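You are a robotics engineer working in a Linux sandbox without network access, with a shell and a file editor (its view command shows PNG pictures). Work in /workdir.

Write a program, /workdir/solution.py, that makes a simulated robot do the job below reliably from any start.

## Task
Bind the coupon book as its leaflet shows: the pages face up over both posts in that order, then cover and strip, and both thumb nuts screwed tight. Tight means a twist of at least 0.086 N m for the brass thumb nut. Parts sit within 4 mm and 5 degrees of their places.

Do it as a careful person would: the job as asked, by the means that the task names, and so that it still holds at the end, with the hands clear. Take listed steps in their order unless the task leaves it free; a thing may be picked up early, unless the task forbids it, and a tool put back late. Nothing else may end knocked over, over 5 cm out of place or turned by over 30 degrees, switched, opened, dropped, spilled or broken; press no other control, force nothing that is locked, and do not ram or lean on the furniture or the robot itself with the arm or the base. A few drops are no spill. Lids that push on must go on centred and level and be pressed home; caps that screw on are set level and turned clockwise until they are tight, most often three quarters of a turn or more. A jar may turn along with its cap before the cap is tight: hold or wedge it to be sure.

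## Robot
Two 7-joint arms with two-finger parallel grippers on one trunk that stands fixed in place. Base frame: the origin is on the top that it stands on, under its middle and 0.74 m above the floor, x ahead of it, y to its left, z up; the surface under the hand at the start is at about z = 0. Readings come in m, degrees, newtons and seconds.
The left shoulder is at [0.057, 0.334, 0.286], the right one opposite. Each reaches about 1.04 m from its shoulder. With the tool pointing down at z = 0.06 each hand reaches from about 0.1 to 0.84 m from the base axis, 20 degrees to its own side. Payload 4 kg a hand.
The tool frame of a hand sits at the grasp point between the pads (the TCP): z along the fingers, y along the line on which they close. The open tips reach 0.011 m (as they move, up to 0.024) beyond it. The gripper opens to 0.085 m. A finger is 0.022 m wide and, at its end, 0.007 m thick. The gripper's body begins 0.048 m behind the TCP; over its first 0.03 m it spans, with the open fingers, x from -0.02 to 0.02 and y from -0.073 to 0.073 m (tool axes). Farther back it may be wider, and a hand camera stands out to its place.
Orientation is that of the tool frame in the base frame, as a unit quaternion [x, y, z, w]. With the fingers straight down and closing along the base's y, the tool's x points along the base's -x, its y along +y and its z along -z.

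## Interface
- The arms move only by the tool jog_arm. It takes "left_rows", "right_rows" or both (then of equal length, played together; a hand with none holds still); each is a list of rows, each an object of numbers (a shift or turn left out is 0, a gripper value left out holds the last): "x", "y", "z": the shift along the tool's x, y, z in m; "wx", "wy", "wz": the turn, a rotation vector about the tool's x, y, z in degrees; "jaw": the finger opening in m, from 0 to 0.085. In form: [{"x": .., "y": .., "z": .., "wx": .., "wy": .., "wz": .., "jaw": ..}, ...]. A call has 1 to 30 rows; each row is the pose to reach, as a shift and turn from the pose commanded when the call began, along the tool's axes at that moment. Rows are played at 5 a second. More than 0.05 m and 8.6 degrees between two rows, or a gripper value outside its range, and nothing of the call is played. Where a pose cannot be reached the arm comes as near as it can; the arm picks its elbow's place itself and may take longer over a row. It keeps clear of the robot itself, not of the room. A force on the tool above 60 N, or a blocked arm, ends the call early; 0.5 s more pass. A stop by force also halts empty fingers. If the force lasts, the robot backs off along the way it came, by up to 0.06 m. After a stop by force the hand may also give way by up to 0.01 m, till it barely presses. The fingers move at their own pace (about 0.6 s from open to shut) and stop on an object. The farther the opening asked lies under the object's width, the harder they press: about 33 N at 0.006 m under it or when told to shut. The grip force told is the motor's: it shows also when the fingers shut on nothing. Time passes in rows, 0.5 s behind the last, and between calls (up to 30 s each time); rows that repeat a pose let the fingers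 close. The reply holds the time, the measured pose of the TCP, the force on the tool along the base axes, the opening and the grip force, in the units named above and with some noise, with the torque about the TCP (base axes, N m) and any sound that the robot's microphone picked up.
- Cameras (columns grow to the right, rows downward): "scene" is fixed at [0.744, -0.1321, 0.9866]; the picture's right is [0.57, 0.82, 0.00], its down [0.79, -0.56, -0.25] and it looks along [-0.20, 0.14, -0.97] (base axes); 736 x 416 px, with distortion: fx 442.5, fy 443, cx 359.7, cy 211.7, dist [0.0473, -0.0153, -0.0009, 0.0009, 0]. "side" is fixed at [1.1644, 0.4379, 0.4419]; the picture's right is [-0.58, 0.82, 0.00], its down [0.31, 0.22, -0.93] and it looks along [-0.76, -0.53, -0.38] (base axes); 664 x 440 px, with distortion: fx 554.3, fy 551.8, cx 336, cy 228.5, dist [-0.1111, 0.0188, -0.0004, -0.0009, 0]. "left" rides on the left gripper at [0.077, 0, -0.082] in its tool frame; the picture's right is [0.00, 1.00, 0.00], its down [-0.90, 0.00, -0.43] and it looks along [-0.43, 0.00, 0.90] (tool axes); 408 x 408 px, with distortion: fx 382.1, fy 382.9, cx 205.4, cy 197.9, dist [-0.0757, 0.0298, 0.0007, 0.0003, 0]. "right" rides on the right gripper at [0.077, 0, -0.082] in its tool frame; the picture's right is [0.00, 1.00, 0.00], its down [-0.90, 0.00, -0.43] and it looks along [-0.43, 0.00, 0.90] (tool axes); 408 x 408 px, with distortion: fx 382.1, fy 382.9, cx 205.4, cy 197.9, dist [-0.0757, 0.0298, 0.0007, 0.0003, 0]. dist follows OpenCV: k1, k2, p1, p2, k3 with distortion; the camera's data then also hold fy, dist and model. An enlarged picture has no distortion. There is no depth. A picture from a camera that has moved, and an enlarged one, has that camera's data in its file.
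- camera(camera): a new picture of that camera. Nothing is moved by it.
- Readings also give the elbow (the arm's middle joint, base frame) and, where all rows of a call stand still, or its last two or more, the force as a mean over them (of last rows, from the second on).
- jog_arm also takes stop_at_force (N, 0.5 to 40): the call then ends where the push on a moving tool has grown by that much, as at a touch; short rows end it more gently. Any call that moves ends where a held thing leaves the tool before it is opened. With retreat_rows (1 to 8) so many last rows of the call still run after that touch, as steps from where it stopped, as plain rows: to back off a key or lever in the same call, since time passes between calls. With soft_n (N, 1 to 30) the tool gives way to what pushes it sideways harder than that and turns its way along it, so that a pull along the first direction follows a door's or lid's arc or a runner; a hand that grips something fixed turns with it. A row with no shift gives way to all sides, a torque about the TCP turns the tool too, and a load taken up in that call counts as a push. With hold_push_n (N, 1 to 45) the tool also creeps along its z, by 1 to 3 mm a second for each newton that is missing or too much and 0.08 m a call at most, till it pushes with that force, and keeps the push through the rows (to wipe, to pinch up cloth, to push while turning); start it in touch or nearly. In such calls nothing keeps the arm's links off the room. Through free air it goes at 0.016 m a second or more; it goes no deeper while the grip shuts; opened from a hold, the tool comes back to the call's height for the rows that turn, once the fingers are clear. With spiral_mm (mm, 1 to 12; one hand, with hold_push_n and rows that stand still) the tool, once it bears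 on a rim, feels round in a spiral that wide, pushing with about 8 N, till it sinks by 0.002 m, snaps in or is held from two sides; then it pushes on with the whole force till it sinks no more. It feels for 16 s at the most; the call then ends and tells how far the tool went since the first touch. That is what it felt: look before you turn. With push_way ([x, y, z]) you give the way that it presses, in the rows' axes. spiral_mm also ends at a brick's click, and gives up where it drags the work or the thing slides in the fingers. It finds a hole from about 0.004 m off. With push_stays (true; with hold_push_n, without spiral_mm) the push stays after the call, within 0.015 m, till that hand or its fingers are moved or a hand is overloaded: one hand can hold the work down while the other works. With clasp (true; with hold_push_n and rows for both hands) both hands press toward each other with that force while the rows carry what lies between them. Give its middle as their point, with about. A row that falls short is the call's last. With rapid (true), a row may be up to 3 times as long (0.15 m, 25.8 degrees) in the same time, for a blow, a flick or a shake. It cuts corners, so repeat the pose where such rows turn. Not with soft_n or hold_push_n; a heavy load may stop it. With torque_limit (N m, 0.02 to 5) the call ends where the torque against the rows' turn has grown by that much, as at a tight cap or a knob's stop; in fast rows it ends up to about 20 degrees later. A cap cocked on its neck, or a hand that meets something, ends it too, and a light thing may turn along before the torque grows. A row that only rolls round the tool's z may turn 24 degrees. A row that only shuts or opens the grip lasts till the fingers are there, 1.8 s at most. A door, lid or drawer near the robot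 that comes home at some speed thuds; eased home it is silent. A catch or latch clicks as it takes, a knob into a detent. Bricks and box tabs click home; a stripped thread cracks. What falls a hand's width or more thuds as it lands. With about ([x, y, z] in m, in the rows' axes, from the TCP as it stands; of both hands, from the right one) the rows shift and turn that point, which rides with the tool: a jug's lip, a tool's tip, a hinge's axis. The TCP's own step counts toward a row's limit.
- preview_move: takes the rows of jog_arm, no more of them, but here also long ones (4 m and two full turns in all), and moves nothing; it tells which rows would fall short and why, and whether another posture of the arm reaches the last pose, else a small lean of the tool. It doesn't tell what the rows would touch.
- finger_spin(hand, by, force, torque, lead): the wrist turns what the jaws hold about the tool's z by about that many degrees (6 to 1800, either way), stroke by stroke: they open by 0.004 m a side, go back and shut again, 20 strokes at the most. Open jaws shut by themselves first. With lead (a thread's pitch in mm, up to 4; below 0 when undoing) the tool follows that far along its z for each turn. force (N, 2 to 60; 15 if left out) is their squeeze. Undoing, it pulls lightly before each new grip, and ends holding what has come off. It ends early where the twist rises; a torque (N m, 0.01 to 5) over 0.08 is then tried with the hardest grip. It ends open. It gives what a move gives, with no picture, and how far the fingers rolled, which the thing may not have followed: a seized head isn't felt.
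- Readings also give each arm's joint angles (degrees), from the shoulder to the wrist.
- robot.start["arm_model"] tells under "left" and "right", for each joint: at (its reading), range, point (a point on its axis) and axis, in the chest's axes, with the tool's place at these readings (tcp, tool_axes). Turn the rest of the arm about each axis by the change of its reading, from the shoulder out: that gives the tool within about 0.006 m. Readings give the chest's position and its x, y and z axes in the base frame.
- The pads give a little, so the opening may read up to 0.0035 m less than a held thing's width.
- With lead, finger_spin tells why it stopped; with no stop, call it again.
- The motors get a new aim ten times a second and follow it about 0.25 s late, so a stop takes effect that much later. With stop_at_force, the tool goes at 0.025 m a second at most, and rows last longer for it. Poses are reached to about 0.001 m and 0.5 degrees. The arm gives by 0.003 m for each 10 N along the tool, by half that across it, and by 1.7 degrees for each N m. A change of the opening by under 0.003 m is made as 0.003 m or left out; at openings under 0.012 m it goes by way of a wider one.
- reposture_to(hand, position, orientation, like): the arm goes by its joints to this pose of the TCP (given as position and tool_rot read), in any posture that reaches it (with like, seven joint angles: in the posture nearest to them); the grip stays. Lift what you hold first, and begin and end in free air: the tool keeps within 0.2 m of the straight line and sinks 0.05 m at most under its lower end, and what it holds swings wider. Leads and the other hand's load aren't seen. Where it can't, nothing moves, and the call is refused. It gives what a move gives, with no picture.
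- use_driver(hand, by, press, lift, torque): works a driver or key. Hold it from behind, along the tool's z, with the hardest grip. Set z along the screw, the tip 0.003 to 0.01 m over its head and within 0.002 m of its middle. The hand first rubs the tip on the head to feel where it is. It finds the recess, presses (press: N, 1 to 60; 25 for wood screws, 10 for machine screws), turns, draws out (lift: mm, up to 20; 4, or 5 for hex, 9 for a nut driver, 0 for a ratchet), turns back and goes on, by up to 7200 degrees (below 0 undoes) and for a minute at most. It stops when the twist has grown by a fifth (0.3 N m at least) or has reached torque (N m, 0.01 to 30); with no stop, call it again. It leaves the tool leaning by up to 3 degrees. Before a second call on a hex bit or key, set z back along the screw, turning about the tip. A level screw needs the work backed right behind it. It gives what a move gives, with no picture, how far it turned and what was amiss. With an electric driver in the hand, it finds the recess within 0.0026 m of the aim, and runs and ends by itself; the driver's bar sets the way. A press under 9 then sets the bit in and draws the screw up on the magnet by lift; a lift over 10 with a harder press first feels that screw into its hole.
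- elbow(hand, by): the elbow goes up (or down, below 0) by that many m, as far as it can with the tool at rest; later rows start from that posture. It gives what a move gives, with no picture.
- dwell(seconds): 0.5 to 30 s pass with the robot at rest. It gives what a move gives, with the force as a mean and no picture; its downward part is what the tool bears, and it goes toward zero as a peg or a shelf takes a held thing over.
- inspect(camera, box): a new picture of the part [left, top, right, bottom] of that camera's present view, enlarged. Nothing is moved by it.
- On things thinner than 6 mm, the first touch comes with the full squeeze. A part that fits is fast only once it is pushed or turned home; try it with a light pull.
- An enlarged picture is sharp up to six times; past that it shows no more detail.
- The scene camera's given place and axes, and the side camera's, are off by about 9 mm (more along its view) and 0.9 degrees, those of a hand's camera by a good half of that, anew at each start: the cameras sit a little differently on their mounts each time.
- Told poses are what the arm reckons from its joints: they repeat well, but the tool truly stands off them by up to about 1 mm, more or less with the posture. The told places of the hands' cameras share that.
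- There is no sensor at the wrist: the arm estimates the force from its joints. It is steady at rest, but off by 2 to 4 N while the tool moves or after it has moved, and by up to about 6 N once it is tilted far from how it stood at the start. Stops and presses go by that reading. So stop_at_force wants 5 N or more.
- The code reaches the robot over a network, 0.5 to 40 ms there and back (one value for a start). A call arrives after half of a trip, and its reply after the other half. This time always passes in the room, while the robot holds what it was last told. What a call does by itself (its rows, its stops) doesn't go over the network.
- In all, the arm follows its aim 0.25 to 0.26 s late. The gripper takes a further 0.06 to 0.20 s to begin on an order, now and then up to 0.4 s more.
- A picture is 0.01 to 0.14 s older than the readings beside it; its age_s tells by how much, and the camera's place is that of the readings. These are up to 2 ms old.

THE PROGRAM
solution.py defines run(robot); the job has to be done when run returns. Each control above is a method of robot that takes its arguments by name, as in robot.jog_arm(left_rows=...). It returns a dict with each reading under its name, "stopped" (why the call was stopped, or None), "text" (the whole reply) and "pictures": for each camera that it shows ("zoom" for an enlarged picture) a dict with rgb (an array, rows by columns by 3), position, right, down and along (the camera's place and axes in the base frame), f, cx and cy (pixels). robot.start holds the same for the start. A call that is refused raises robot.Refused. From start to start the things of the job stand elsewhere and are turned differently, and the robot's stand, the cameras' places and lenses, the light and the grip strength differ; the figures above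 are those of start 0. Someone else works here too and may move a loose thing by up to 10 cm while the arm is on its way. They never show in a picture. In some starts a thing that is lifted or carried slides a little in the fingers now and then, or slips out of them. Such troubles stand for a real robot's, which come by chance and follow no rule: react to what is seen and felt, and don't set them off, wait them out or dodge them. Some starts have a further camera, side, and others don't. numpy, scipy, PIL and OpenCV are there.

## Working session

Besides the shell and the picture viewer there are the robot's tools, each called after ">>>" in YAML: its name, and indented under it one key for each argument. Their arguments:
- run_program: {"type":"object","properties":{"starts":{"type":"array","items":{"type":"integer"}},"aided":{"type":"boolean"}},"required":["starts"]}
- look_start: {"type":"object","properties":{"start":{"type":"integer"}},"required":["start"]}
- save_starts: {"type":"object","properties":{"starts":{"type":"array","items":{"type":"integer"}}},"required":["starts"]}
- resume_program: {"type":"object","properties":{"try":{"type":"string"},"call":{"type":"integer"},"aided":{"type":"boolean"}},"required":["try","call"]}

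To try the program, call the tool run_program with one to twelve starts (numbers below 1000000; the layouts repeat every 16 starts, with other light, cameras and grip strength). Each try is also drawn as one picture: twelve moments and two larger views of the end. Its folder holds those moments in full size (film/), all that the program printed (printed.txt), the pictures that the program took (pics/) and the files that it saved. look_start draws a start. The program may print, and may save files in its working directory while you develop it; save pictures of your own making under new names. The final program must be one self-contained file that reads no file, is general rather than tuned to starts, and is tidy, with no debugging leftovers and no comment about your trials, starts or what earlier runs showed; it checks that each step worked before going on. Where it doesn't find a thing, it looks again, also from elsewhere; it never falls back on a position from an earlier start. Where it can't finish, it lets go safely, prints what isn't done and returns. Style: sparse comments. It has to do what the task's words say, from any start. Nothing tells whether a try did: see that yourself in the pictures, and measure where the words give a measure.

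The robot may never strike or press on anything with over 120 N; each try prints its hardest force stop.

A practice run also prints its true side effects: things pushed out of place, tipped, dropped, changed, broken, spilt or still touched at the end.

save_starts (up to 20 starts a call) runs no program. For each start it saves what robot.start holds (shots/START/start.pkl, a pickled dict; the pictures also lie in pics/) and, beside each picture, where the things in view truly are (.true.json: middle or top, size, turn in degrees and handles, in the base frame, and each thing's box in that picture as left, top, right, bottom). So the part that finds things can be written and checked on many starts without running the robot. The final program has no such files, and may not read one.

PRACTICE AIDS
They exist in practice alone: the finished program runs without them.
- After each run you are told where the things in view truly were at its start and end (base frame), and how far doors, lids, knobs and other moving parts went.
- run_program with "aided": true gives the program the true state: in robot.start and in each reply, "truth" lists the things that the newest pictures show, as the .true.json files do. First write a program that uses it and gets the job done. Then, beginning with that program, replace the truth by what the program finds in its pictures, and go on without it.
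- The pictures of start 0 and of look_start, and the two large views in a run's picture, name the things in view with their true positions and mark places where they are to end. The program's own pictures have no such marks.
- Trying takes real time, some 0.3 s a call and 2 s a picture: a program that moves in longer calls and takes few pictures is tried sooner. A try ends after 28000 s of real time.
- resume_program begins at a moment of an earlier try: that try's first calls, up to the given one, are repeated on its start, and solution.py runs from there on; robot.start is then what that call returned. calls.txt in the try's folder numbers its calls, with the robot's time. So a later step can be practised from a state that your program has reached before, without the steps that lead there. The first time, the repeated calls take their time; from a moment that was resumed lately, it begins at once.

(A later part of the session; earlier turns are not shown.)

```bash
cd /workdir; cat runs/006_start9/log.txt | head -150; ls runs/006_start9 | head -80
```

```text
  move left [455.5 528.2 380. ] miss [0.2 0.3 0.2] [ 0.11 -0.   -0.  ] F [-0.4, 0.4, -1.2] jaw 0.085 0.0 q [   0.   20.   41.   73.  -13.   92. -141.] 2.4 
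  move left [360. 470. 380.] miss [ 0.03  0.22 -0.3 ] [-0.21 -0.15  0.28] F [0.3, 2.1, 0.4] jaw 0.085 0.0 q [ -71.    6.  -51.   89. -176.  -87.    0.] 14.8 
  move right [374.8 -32.4 380. ] miss [ 0.4  0.2 -0.5] [0.   0.11 0.  ] F [0.5, -1.5, -0.1] jaw 0.085 0.0 q [ 40.  16.  -5.  74.   1.  90. 136.] 16.5 
  move right [ 360. -470.  380.] miss [-0.13 -0.06  0.3 ] [-0.11  0.02 -0.04] F [-1.8, -1.7, 1.5] jaw 0.085 0.0 q [ -74.    6.  -54.   89. -175.  -87.   -0.] 30.1 
  picture 1
  move right [484. 116. 200.] miss [-0.1  0.3 -0.2] [-0.11  0.11 -0.23] F [-1.4, 0.3, 0.0] jaw 0.085 0.1 q [  28.   55.  -50.   54. -141.  -85.  -67.] 39.5 
  move right [454. 116. 140.] miss [-0.2 -0.1 -0.8] [-0.11  0.11 -0.23] F [-2.4, 0.5, 2.0] jaw 0.085 0.0 q [  28.   56.  -49.   65. -140.  -75.  -73.] 41.0 
  picture 2
back view [439.25  99.34   9.66] 179.594 1.201 0.964
  move right [439.25  99.34 110.  ] miss [ 0.03 -0.16 -0.  ] [0.09 0.07 0.11] F [-0.3, -0.5, 0.4] jaw 0.085 0.1 q [  21.   62.  -64.   73. -125.  -76.   -4.] 45.4 
  picture 3
back view [440.95  98.83   9.39] 179.563 0.668 0.91
  move right [439.25  99.34 110.  ] miss [-0.45  0.48  0.1 ] [0.07 0.09 0.06] F [0.3, -2.1, 0.3] jaw 0.085 0.0 q [  33.   50.  -31.   74. -154.  -63. -147.] 51.8 
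  picture 4
back view [439.55 101.21   9.86] 179.227 0.74 0.946
  move right [448.96  59.27 110.  ] miss [-0.96  0.07  0.2 ] [ 0.34 -0.    0.18] F [-1.2, -2.0, 0.8] jaw 0.085 0.1 q [  20.   53.  -50.   79. -138.  -66.  -75.] 56.3 
  picture 5
back view [438.46  98.96  10.26] 179.395 1.091 0.851
  move right [431.25  99.39  70.  ] miss [-0.35 -0.   -0.  ] [ 0.23 -0.    0.06] F [-2.7, -1.1, 0.1] jaw 0.085 0.0 q [  26.   58.  -47.   77. -136.  -64.  -79.] 59.2 
  picture 6
back view [440.35  99.28   9.2 ] 179.618 1.099 0.983
mount right [ 0.67 -0.54 -0.98] [-0.55 -0.01 -0.01] [440.35  99.9   10.5 ] 179.641 0.915
book [440.17  99.92  10.72] 179.599 0.075
  move right [431.25  99.39  85.  ] miss [-0.75 -0.1   0.2 ] [ 0.34 -0.    0.06] F [-0.3, -1.7, 0.9] jaw 0.085 0.0 q [  26.   56.  -48.   77. -137.  -65.  -79.] 61.7 
  move right [ 360. -470.  380.] miss [-0.45  0.8  -0.1 ] [ 0.13  0.09 -0.04] F [-0.1, -0.1, 0.5] jaw 0.085 0.0 q [ -79.    7.  -60.   90. -174.  -87.   -1.] 68.0 
  move left [470.17  99.71 200.  ] miss [0.94 0.11 1.2 ] [-0.11  0.23  0.29] F [1.5, 0.3, 1.1] jaw 0.085 0.1 q [  -3.   38.  -55.   90. -147.  -69.  -58.] 72.1 
  move left [440.17  99.92 140.  ] miss [1.54 0.32 1.29] [-0.11  0.23  0.29] F [1.2, 1.1, 0.6] jaw 0.085 0.0 q [  -2.   40.  -52.  100. -144.  -58.  -64.] 73.7 
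  picture 7
back view [440.89  99.3   15.46] -179.889 0.554 0.949
  move left [440.89  99.3  110.  ] miss [ 0.59 -1.52  1.1 ] [-0.12  0.4   0.19] F [0.0, 1.9, 1.4] jaw 0.085 0.1 q [  -8.   52.  -68.  102. -126.  -65.    2.] 78.0 
  picture 8
back view [440.72  97.02  12.28] -179.912 0.569 0.877
  move left [440.89  99.3  110.  ] miss [-0.38  2.    1.49] [-0.1  -0.24  0.23] F [0.2, 0.9, 0.0] jaw 0.085 0.1 q [  13.   35.  -28.  102. -159.  -48. -130.] 84.3 
  picture 9
back view [444.73 105.68   7.87] 179.993 0.087 0.87
  move left [450.97  59.32 110.  ] miss [1.73 0.44 1.8 ] [-0.46 -0.    0.12] F [-0.7, 2.0, 0.5] jaw 0.085 0.0 q [   5.   45.  -49.   96. -141.  -57.  -68.] 88.8 
  picture 10
back view [444.7   99.97  13.05] -179.682 5.12 0.832
  move left [432.89  99.29  70.  ] miss [1.81 0.41 1.3 ] [-0.46 -0.    0.12] F [0.1, 0.8, 1.8] jaw 0.085 0.0 q [   2.   45.  -46.  105. -137.  -48.  -70.] 91.7 
  picture 11
back view [441.55  99.22  16.22] -179.9 0.511 0.991
mount left [ 2.09 -5.01  4.18] [-0.19  0.17 -0.51] [441.23 101.92  10.5 ] -179.403 0.704
book [441.61 101.91  10.61] -179.376 0.034
candidate purple page 0.88 [385.61 226.35  16.  ] 180.0
candidate purple page 0.51 [453.61 226.35  16.  ] 0.0
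  move left [385.61 226.35 130.  ] miss [1.29 0.76 0.79] [-0.57  0.11  0.23] F [-0.2, -0.5, 0.5] jaw 0.085 0.1 q [ -24.   32.  -57.  119. -144.  -48.  -55.] 96.9 
  picture 12
sheet purple page 0.87 [383.59 226.8   18.96] 178.623 0.136 0.893
grasp purple page [375.56 226.99  32.41] 178.623 0.136 room -0.001 roll -17.19
  move left [375.53 227.    46.41] miss [0.89 0.59 1.48] [-0.56  0.1   0.35] F [0.1, 1.0, -0.4] jaw 0.067 0.1 q [ -13.   39.  -43.  126. -130.  -33.  -67.] 100.3 
  move left [375.53 227.    46.41] miss [-0.11  0.8  -0.51] [ 0.13 -0.25 -0.23] F [0.3, 0.5, 0.1] jaw 0.067 0.1 q [ -12.   39.  -43.  126. -129.  -34.  -67.] 102.0 
  move left [375.53 227.    46.41] miss [ 0.09  0.59 -0.31] [ 0.13 -0.25 -0.23] F [0.4, 0.4, 0.1] jaw 0.067 0.1 q [ -12.   39.  -43.  126. -129.  -34.  -67.] 103.7 
  move left [375.53 227.    46.41] miss [ 0.16 -0.41 -0.11] [0.02 0.21 0.23] F [0.5, 1.0, 0.3] jaw 0.067 0.1 q [ -12.   39.  -42.  127. -129.  -33.  -68.] 105.4 
  move left [375.57 226.99  29.65] miss [ 0.12 -0.41  0.15] [0.02 0.21 0.23] F [0.2, 1.6, 0.6] jaw 0.067 0.0 q [ -10.   40.  -39.  127. -125.  -30.  -71.] 107.7 
  move left [375.56 226.99  32.41] miss [-0.28 -0.6  -0.01] [0.02 0.21 0.35] F [0.1, 0.4, 0.2] jaw 0.067 0.0 q [ -10.   40.  -39.  127. -126.  -30.  -71.] 108.4 
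  grip 0.053 -> 0.056 21.0 [0.0, 0.5, 0.5] 
  move left [375.56 226.99  47.41] miss [ 0.53 -0.42 -0.02] [0.02 0.21 0.35] F [0.1, 1.2, -1.3] jaw 0.056 19.7 q [ -12.   39.  -42.  127. -129.  -33.  -68.] 111.2 
  move left [433.33 101.77  71.97] miss [ 0.78 -0.72  0.02] [-0.14  0.48  0.06] F [0.3, 1.1, 1.3] jaw 0.056 20.0 q [   2.   44.  -46.  106. -137.  -48.  -71.] 114.7 
  picture 13
held purple page (array([-7.38,  1.86, 12.75]), np.float64(1.0491958179638914)) 0.788 (0, 0, 0) was [-8.23  0.   13.68]
  move left [434.18 100.2   61.56] miss [ 0.13 -0.69  0.46] [-0.05  0.15  0.34] F [-0.4, 1.4, 0.9] jaw 0.056 19.8 q [   2.   46.  -45.  107. -136.  -46.  -71.] 116.5 
  move left [434.18 100.2   61.56] miss [ 0.32 -0.6  -0.35] [-0.05  0.15 -0.23] F [-0.3, 1.7, -0.5] jaw 0.056 20.2 q [   2.   46.  -45.  107. -136.  -46.  -71.] 118.2 
  move left [434.18 100.2   61.56] miss [-0.19  0.49 -0.46] [0.06 0.15 0.34] F [0.6, 1.7, 0.2] jaw 0.056 19.7 q [   2.   46.  -45.  107. -136.  -46.  -72.] 119.9 
  move left [434.18 100.2   61.56] miss [-0.08  0.3  -0.26] [ 0.07 -0.31 -0.11] F [-0.4, 0.4, -0.1] jaw 0.056 19.9 q [   2.   46.  -45.  106. -136.  -46.  -71.] 121.6 
  move left [434.18 100.2   34.39] miss [-0.19  0.61 10.3 ] [-0.05 -0.31 -0.22] F [0.2, 1.0, 1.4] jaw 0.056 19.5 q [   3.   48.  -44.  107. -134.  -44.  -72.] 124.8 stopped in row 14 (left hand): the force on the tool changed by as much as was asked; the commanded pose now lies on the row's line, as far along as the tool got
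  picture 14
held purple page (array([-6.99,  1.65, 13.42]), np.float64(13.418729862511032)) 0.854 (0, 0, 12) was [-7.38  1.86 12.75]
sunk 0.982 drop 27.165 holes [ 59.07 -18.08  58.93  19.91]
  move left [434.18 100.2   71.56] miss [ 0.52 -0.09  0.04] [-0.16  0.26  0.34] F [0.7, 1.1, -1.3] jaw 0.056 19.5 q [   2.   45.  -46.  106. -137.  -46.  -71.] 128.3 
  move left [431.7  100.49  69.77] miss [-0.14 -0.3   0.27] [-0.01  0.14 -0.09] F [-1.4, 1.7, 1.5] jaw 0.056 19.9 q [  12.   37.  -34.  118. -120.  -32.  -91.] 130.2 
  picture 15
held purple page (array([-7.49,  1.75, 13.6 ]), np.float64(0.49858550039666266)) 0.824 (0, 0, 0) was [-6.99  1.65 13.42]
  move left [431.17 100.27  60.32] miss [ 0.21 -0.04 -0.99] [0.1  0.1  0.23] F [-0.5, 1.3, 2.0] jaw 0.056 19.9 q [  14.   38.  -32.  119. -118.  -31.  -94.] 132.0 
  move left [431.17 100.27  60.32] miss [ 0.4  -0.14 -0.63] [-0.09  0.09 -0.33] F [-0.9, 0.8, 0.8] jaw 0.056 19.5 q [  14.   38.  -32.  119. -118.  -31.  -94.] 133.7 
  move left [431.17 100.27  60.32] miss [-0.56 -0.43  0.53] [ 0.1  -0.25  0.23] F [0.5, 0.1, -0.1] jaw 0.056 19.5 q [  14.   38.  -33.  118. -120.  -32.  -93.] 135.4 
  move left [431.17 100.27  60.32] miss [0.36 0.17 0.51] [-0.05  0.21  0.01] F [0.0, 1.3, -0.2] jaw 0.056 19.4 q [  14.   38.  -32.  119. -119.  -31.  -94.] 137.1 
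  move left [431.17 100.27  36.08] miss [ 4.07  0.85 14.46] [-0.06  0.21 -0.1 ] F [-0.2, 1.0, -0.7] jaw 0.056 19.5 q [  15.   39.  -31.  119. -116.  -30.  -96.] 139.5 stopped in row 9 (left hand): the force on the tool changed by as much as was asked; the commanded pose now lies on the row's line, as far along as the tool got
  picture 16
held purple page (array([-7.26,  1.94, 13.48]), np.float64(6.823658418499318)) 0.845 (0, 0, 0) was [-7.49  1.75 13.6 ]
sunk -0.686 drop 24.241 holes [ 59.41 -18.7   59.49  19.3 ]
  move left [431.17 100.27  70.32] miss [-0.6  -0.23  0.34] [-0.06  0.21 -0.1 ] F [0.3, 1.3, -1.3] jaw 0.056 19.6 q [  13.   37.  -34.  118. -121.  -32.  -92.] 142.3 
  move left [430.09 100.11  68.43] miss [-0.49  0.4  -0.18] [ 0.01 -0.1  -0.09] F [-0.6, 0.8, 0.9] jaw 0.056 20.3 q [  26.   33.  -19.  124. -106.  -24. -110.] 143.5 
  picture 17
held purple page (array([-7.52,  1.55, 13.65]), np.float64(0.043474393258910636)) 0.885 (0, 0, 0) was [-7.26  1.94 13.48]
  move left [429.8  100.52  59.01] miss [-0.85 -0.38  0.31] [ 0.04  0.01 -0.02] F [-1.6, 0.6, 1.5] jaw 0.056 20.2 q [  28.   34.  -18.  125. -103.  -23. -114.] 145.4 
  move left [429.8  100.52  59.01] miss [ 0.78 -0.08 -0.19] [ 0.04  0.01 -0.02] F [-0.7, 1.2, 1.0] jaw 0.056 19.8 q [  27.   34.  -18.  125. -103.  -23. -114.] 147.1 
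  move left [429.8  100.52  59.01] miss [ 0.65 -0.08 -0.25] [ 0.04  0.01 -0.02] F [-0.6, 1.2, 1.1] jaw 0.056 19.6 q [  27.   34.  -18.  125. -103.  -23. -114.] 148.8 
  move left [429.8  100.52  59.01] miss [-0.45 -0.19 -0.05] [ 0.04  0.01 -0.02] F [1.0, 1.3, 0.9] jaw 0.056 19.8 q [  28.   34.  -18.  125. -103.  -23. -114.] 150.5 
  move left [429.8  100.52  36.75] miss [0.44 0.47 3.82] [ 0.04 -0.21 -0.02] F [-0.1, 2.2, 1.1] jaw 0.056 19.3 q [  30.   37.  -15.  125.  -96.  -21. -121.] 153.9 stopped in row 15 (left hand): the force on the tool changed by as much as was asked; the commanded pose now lies on the row's line, as far along as the tool got
  picture 18
held purple page (array([-8.01,  1.54, 13.76]), np.float64(13.723626836752324)) 0.866 (0, 0, 12) was [-7.52  1.55 13.65]
sunk 1.58 drop 22.258 holes [ 58.69 -18.66  58.77  19.34]
  move left [429.8  100.52  69.01] miss [ 0.32  0.11 -0.56] [ 0.04 -0.21 -0.02] F [-1.4, 1.2, -0.5] jaw 0.056 19.7 q [  26.   33.  -19.  124. -107.  -24. -109.] 157.4 
  move left [429.8  100.52  85.  ] miss [-0.08 -0.09 -0.5 ] [-0.08 -0.1  -0.  ] F [0.4, 0.5, -0.2] jaw 0.056 20.2 q [  24.   31.  -22.  124. -112.  -26. -104.] 158.2 
lay 0.023 [430.01 411.8   31.17] -179.376 11.158
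  move left [430.01 411.8   85.  ] miss [ 0.28  0.2  -1.  ] [-0.12  0.34  0.18] F [-0.5, -0.1, -0.7] jaw 0.056 20.3 q [ -44.   38.  -45.  116. -140.  -42.  -27.] 161.9 
  preview every row is in reach
  move left [430.01 411.8   43.17] miss [ 0.1  -0.2   0.73] [0.11 0.57 0.06] F [0.0, 1.4, 2.8] jaw 0.056 19.9 q [ -40.   41.  -39.  118. -134.  -36.  -32.] 163.0 
  move left [430.01 411.8   25.17] miss [ 0.84 -0.39  3.82] [-0.    0.69  0.06] F [-0.5, 0.8, 1.1] jaw 0.056 19.0 q [ -38.   43.  -37.  119. -132.  -33.  -34.] 165.8 stopped in row 11 (left hand): the force on the tool changed by as much as was asked; the commanded pose now lies on the row's line, as far along as the tool got
  move left [430.8 412.2  29.4] miss [-1.   -0.31 -0.1 ] [ 0.23 -0.34  0.11] F [0.1, 0.6, 1.6] jaw 0.056 19.5 q [ -38.   43.  -37.  119. -132.  -34.  -34.] 166.4 
  grip 0.064 -> 0.065 0.0 [0.6, 0.5, -0.2] 
  move left [430.01 411.8   85.  ] miss [-0.41  0.1  -0.3 ] [ 0.   -0.57  0.18] F [0.8, 1.1, 0.5] jaw 0.065 0.1 q [ -44.   38.  -45.  116. -141.  -44.  -26.] 170.1 
  move left [437.25 411.88 124.62] miss [-0.03  0.22 -0.02] [-0.06  0.34 -0.27] F [0.3, 0.2, -1.3] jaw 0.085 0.1 q [ -58.   58.  -84.  111. -119.  -74.  112.] 175.0 
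  move left [438.23 411.89 130.  ] miss [-0.47  0.01 -0.2 ] [-0.11  0.57  0.11] F [0.8, 1.1, -0.6] jaw 0.085 0.1 q [ -58.   61.  -88.  111. -117.  -79.  131.] 176.3 
  picture 19
sheet purple page 0.9 [439.7  411.15   9.1 ] -178.779 0.369 0.875
grasp purple page [421.8  410.69  28.16] -178.779 0.369 room -1.197 roll 10.653
  move left [423.83 410.79  90.38] miss [ 0.4  -0.27  0.63] [-0.3  -0.31  0.04] F [1.8, 0.3, 0.0] jaw 0.067 0.0 q [ -48.   39.  -51.  116. -137.  -47.   -9.] 182.9 
  move left [421.88 410.64  42.16] miss [-0.48  0.13  0.03] [-0.21 -0.74  0.04] F [0.2, 0.6, 0.0] jaw 0.067 0.0 q [ -40.   42.  -39.  119. -136.  -37.  -32.] 185.2 
  move left [421.88 410.64  42.16] miss [ 0.32  0.35 -0.06] [ 0.13 -0.16  0.04] F [-0.6, 0.5, 1.4] jaw 0.067 0.1 q [ -39.   41.  -39.  119. -135.  -36.  -33.] 187.0 
  move left [421.88 410.64  42.16] miss [-0.08  0.14  0.14] [0.12 0.41 0.04] F [-0.2, -0.1, -0.2] jaw 0.067 0.0 q [ -39.   41.  -38.  120. -134.  -35.  -33.] 188.7 
  move left [421.88 410.64  42.16] miss [ 0.14 -0.76  0.24] [ 0.13 -0.16  0.04] F [-0.3, 0.5, 0.3] jaw 0.067 0.2 q [ -39.   41.  -39.  119. -135.  -36.  -32.] 190.4 
  move left [421.79 410.7   25.4 ] miss [ 0.42 -0.49  0.7 ] [ 0.12 -0.05  0.04] F [0.6, 0.3, 2.8] jaw 0.068 0.8 q [ -38.   43.  -36.  120. -132.  -33.  -34.] 192.7 
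  move left [421.8  410.69  28.16] miss [ 0.3  -0.2   0.14] [ 0.01 -0.05  0.04] F [-0.3, 1.2, -0.2] jaw 0.067 0.1 q [ -38.   43.  -37.  120. -133.  -34.  -34.] 193.4 
  grip 0.053 -> 0.054 0.6 [-0.4, 0.1, 5.1] 
  grip 0.067 -> 0.067 0.0 [-0.4, 0.3, 0.3] 
  move left [421.93 410.6   53.16] miss [-0.33 -0.21  0.04] [ 0.01 -0.05  0.04] F [-0.3, 0.6, -0.6] jaw 0.067 0.0 q [ -41.   40.  -40.  119. -136.  -37.  -31.] 197.5 
  move left [439.7  411.15 130.  ] miss [ 0.01 -0.45 -0.2 ] [-0.23 -0.23 -0.07] F [0.1, 1.1, -1.2] jaw 0.085 0.1 q [ -46.   34.  -49.  111. -147.  -50.  -22.] 199.2 
  picture 20
sheet purple page 0.9 [437.81 413.22   9.27] -178.742 0.526 0.852
grasp purple page [419.66 412.75  28.08] -178.742 0.526 room -1.307 roll 10.992
  move left [419.54 412.69  42.08] miss [ 0.07 -0.5  -0.19] [ 0.01 -0.13  0.  ] F [1.5, 0.8, 1.5] jaw 0.067 0.0 q [ -40.   40.  -38.  120. -134.  -34.  -32.] 203.4 
  move left [419.54 412.69  42.08] miss [ 0.27 -0.5   0.11] [ 0.01 -0.13 -0.11] F [1.5, 0.9, 1.6] jaw 0.067 0.0 q [ -40.   40.  -38.  120. -134.  -34.  -32.] 205.1 
  move left [419.54 412.69  42.08] miss [-0.15  0.59  0.12] [ 0.01 -0.13 -0.11] F [0.9, 1.0, 0.8] jaw 0.067 0.1 q [ -40.   40.  -38.  120. -134.  -34.  -32.] 206.8 
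  move left [419.54 412.69  42.08] miss [-0.44 -0.12 -0.18] [-0.11  0.44  0.  ] F [-0.4, 0.0, 1.5] jaw 0.067 0.1 q [ -40.   40.  -38.  121. -134.  -33.  -33.] 208.5 
  move left [419.68 412.76  25.32] miss [-0.17  0.16  0.78] [-0.23  0.32  0.  ] F [-0.1, 1.0, 4.3] jaw 0.068 0.6 q [ -38.   42.  -35.  121. -132.  -31.  -35.] 210.8 
  move left [419.66 412.75  28.08] miss [-0.47  0.14 -0.38] [-0.11  0.44  0.  ] F [1.3, 0.7, 0.1] jaw 0.067 0.0 q [ -38.   42.  -35.  121. -132.  -31.  -35.] 211.7 
  grip 0.053 -> 0.054 1.6 [-0.2, -0.9, 6.2] 
  grip 0.067 -> 0.067 0.0 [0.8, 0.8, -1.4] 
  move left [419.45 412.65  53.08] miss [-0.76  0.23 -0.27] [-0.11  0.44  0.46] F [-0.1, 0.4, -1.3] jaw 0.067 0.1 q [ -41.   39.  -39.  120. -136.  -35.  -32.] 216.2 
  move left [437.81 413.22 130.  ] miss [-0.7  -0.4   0.11] [-0.23  0.46  0.  ] F [-0.4, 0.5, -1.0] jaw 0.085 0.1 q [ -47.   33.  -49.  112. -147.  -49.  -21.] 218.0 
  picture 21
sheet purple page 0.9 [437.77 414.01   9.15] -178.564 0.408 0.867
grasp purple page [429.64 413.83  28.06] -178.564 0.408 room -1.227 roll 10.656
  move left [429.54 413.84  42.06] miss [-0.86  0.41 -0.55] [-0.17 -0.06  0.28] F [-0.2, 1.0, -0.1] jaw 0.067 0.0 q [ -40.   41.  -38.  118. -136.  -35.  -31.] 221.9 
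  move left [429.54 413.84  42.06] miss [ 0.46 -0.15 -0.26] [ 0.17  0.06 -0.18] F [-0.2, 0.9, 1.2] jaw 0.067 0.1 q [ -39.   41.  -38.  118. -135.  -35.  -31.] 223.6 
  move left [429.54 413.84  42.06] miss [-0.43 -0.37  0.55] [ 0.17  0.06 -0.06] F [0.8, 0.3, 0.7] jaw 0.067 0.1 q [ -40.   41.  -38.  118. -135.  -35.  -31.] 225.3 
  move left [429.54 413.84  42.06] miss [-0.43 -0.37  0.45] [ 0.17  0.06 -0.06] F [0.8, 0.1, 0.8] jaw 0.067 0.1 q [ -40.   41.  -38.  118. -135.  -35.  -31.] 227.0 
  move left [429.66 413.82  25.29] miss [0.34 0.03 0.6 ] [ 0.06  0.06 -0.06] F [1.0, 0.1, 2.7] jaw 0.067 0.2 q [ -38.   43.  -36.  119. -133.  -33.  -33.] 229.3 
  move left [429.64 413.83  28.06] miss [-0.04 -0.07  0.04] [ 0.17  0.06 -0.06] F [1.3, 0.1, 0.5] jaw 0.067 0.1 q [ -38.   43.  -36.  119. -133.  -33.  -33.] 230.0 
  grip 0.053 -> 0.054 1.4 [-0.1, -1.7, 5.2] 
  grip 0.067 -> 0.067 0.1 [0.9, 0.8, -1.0] 
  move left [429.46 413.85  53.06] miss [0.23 0.16 0.34] [ 0.06  0.06 -0.06] F [-0.3, 1.7, -0.7] jaw 0.067 0.1 q [ -40.   40.  -40.  118. -137.  -37.  -30.] 233.9 
  move left [437.77 414.01 130.  ] miss [-0.18  0.4   0.5 ] [-0.01  0.46 -0.06] F [1.1, 1.6, -1.4] jaw 0.085 0.0 q [ -47.   33.  -49.  112. -147.  -49.  -21.] 235.7 
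  picture 22
sheet purple page 0.9 [437.96 414.83   9.33] -178.601 0.591 0.865
grasp purple page [439.8  414.76  28.31] -178.601 0.591 room -1.148 roll 10.512
  move left [439.68 414.68  42.31] miss [-0.2   0.38 -0.61] [-0.33 -0.04 -0.02] F [-0.1, 1.3, 1.1] jaw 0.067 0.1 q [ -39.   42.  -38.  117. -136.  -36.  -31.] 239.6 
  move left [439.68 414.68  42.31] miss [-0.28  0.07  0.5 ] [0.24 0.08 0.09] F [0.9, 0.3, 1.9] jaw 0.067 0.0 q [ -38.   42.  -38.  117. -136.  -36.  -31.] 241.3 
  move left [439.68 414.68  42.31] miss [-0.17 -0.62 -0.41] [ 0.13 -0.03  0.09] F [0.4, 0.0, 0.8] jaw 0.067 0.1 q [ -38.   42.  -38.  117. -136.  -36.  -31.] 243.0 
calls.txt
film
film.png
log.txt
pics
printed.txt
solution.py
v001.pkl
v001.png
v002.pkl
v002.png
v003.pkl
v003.png
v004.pkl
v004.png
v005.pkl
v005.png
v006.pkl
v006.png
v007.pkl
v007.png
v008.pkl
v008.png
v009.pkl
v009.png
v010.pkl
v010.png
v011.pkl
v011.png
v012.pkl
v012.png
v013.pkl
v013.png
v014.pkl
v014.png
v015.pkl
v015.png
v016.pkl
v016.png
v017.pkl
v017.png
v018.pkl
v018.png
v019.pkl
v019.png
v020.pkl
v020.png
v021.pkl
v021.png
v022.pkl
v022.png
v023.pkl
v023.png
v024.pkl
v024.png
v025.pkl
v025.png
```

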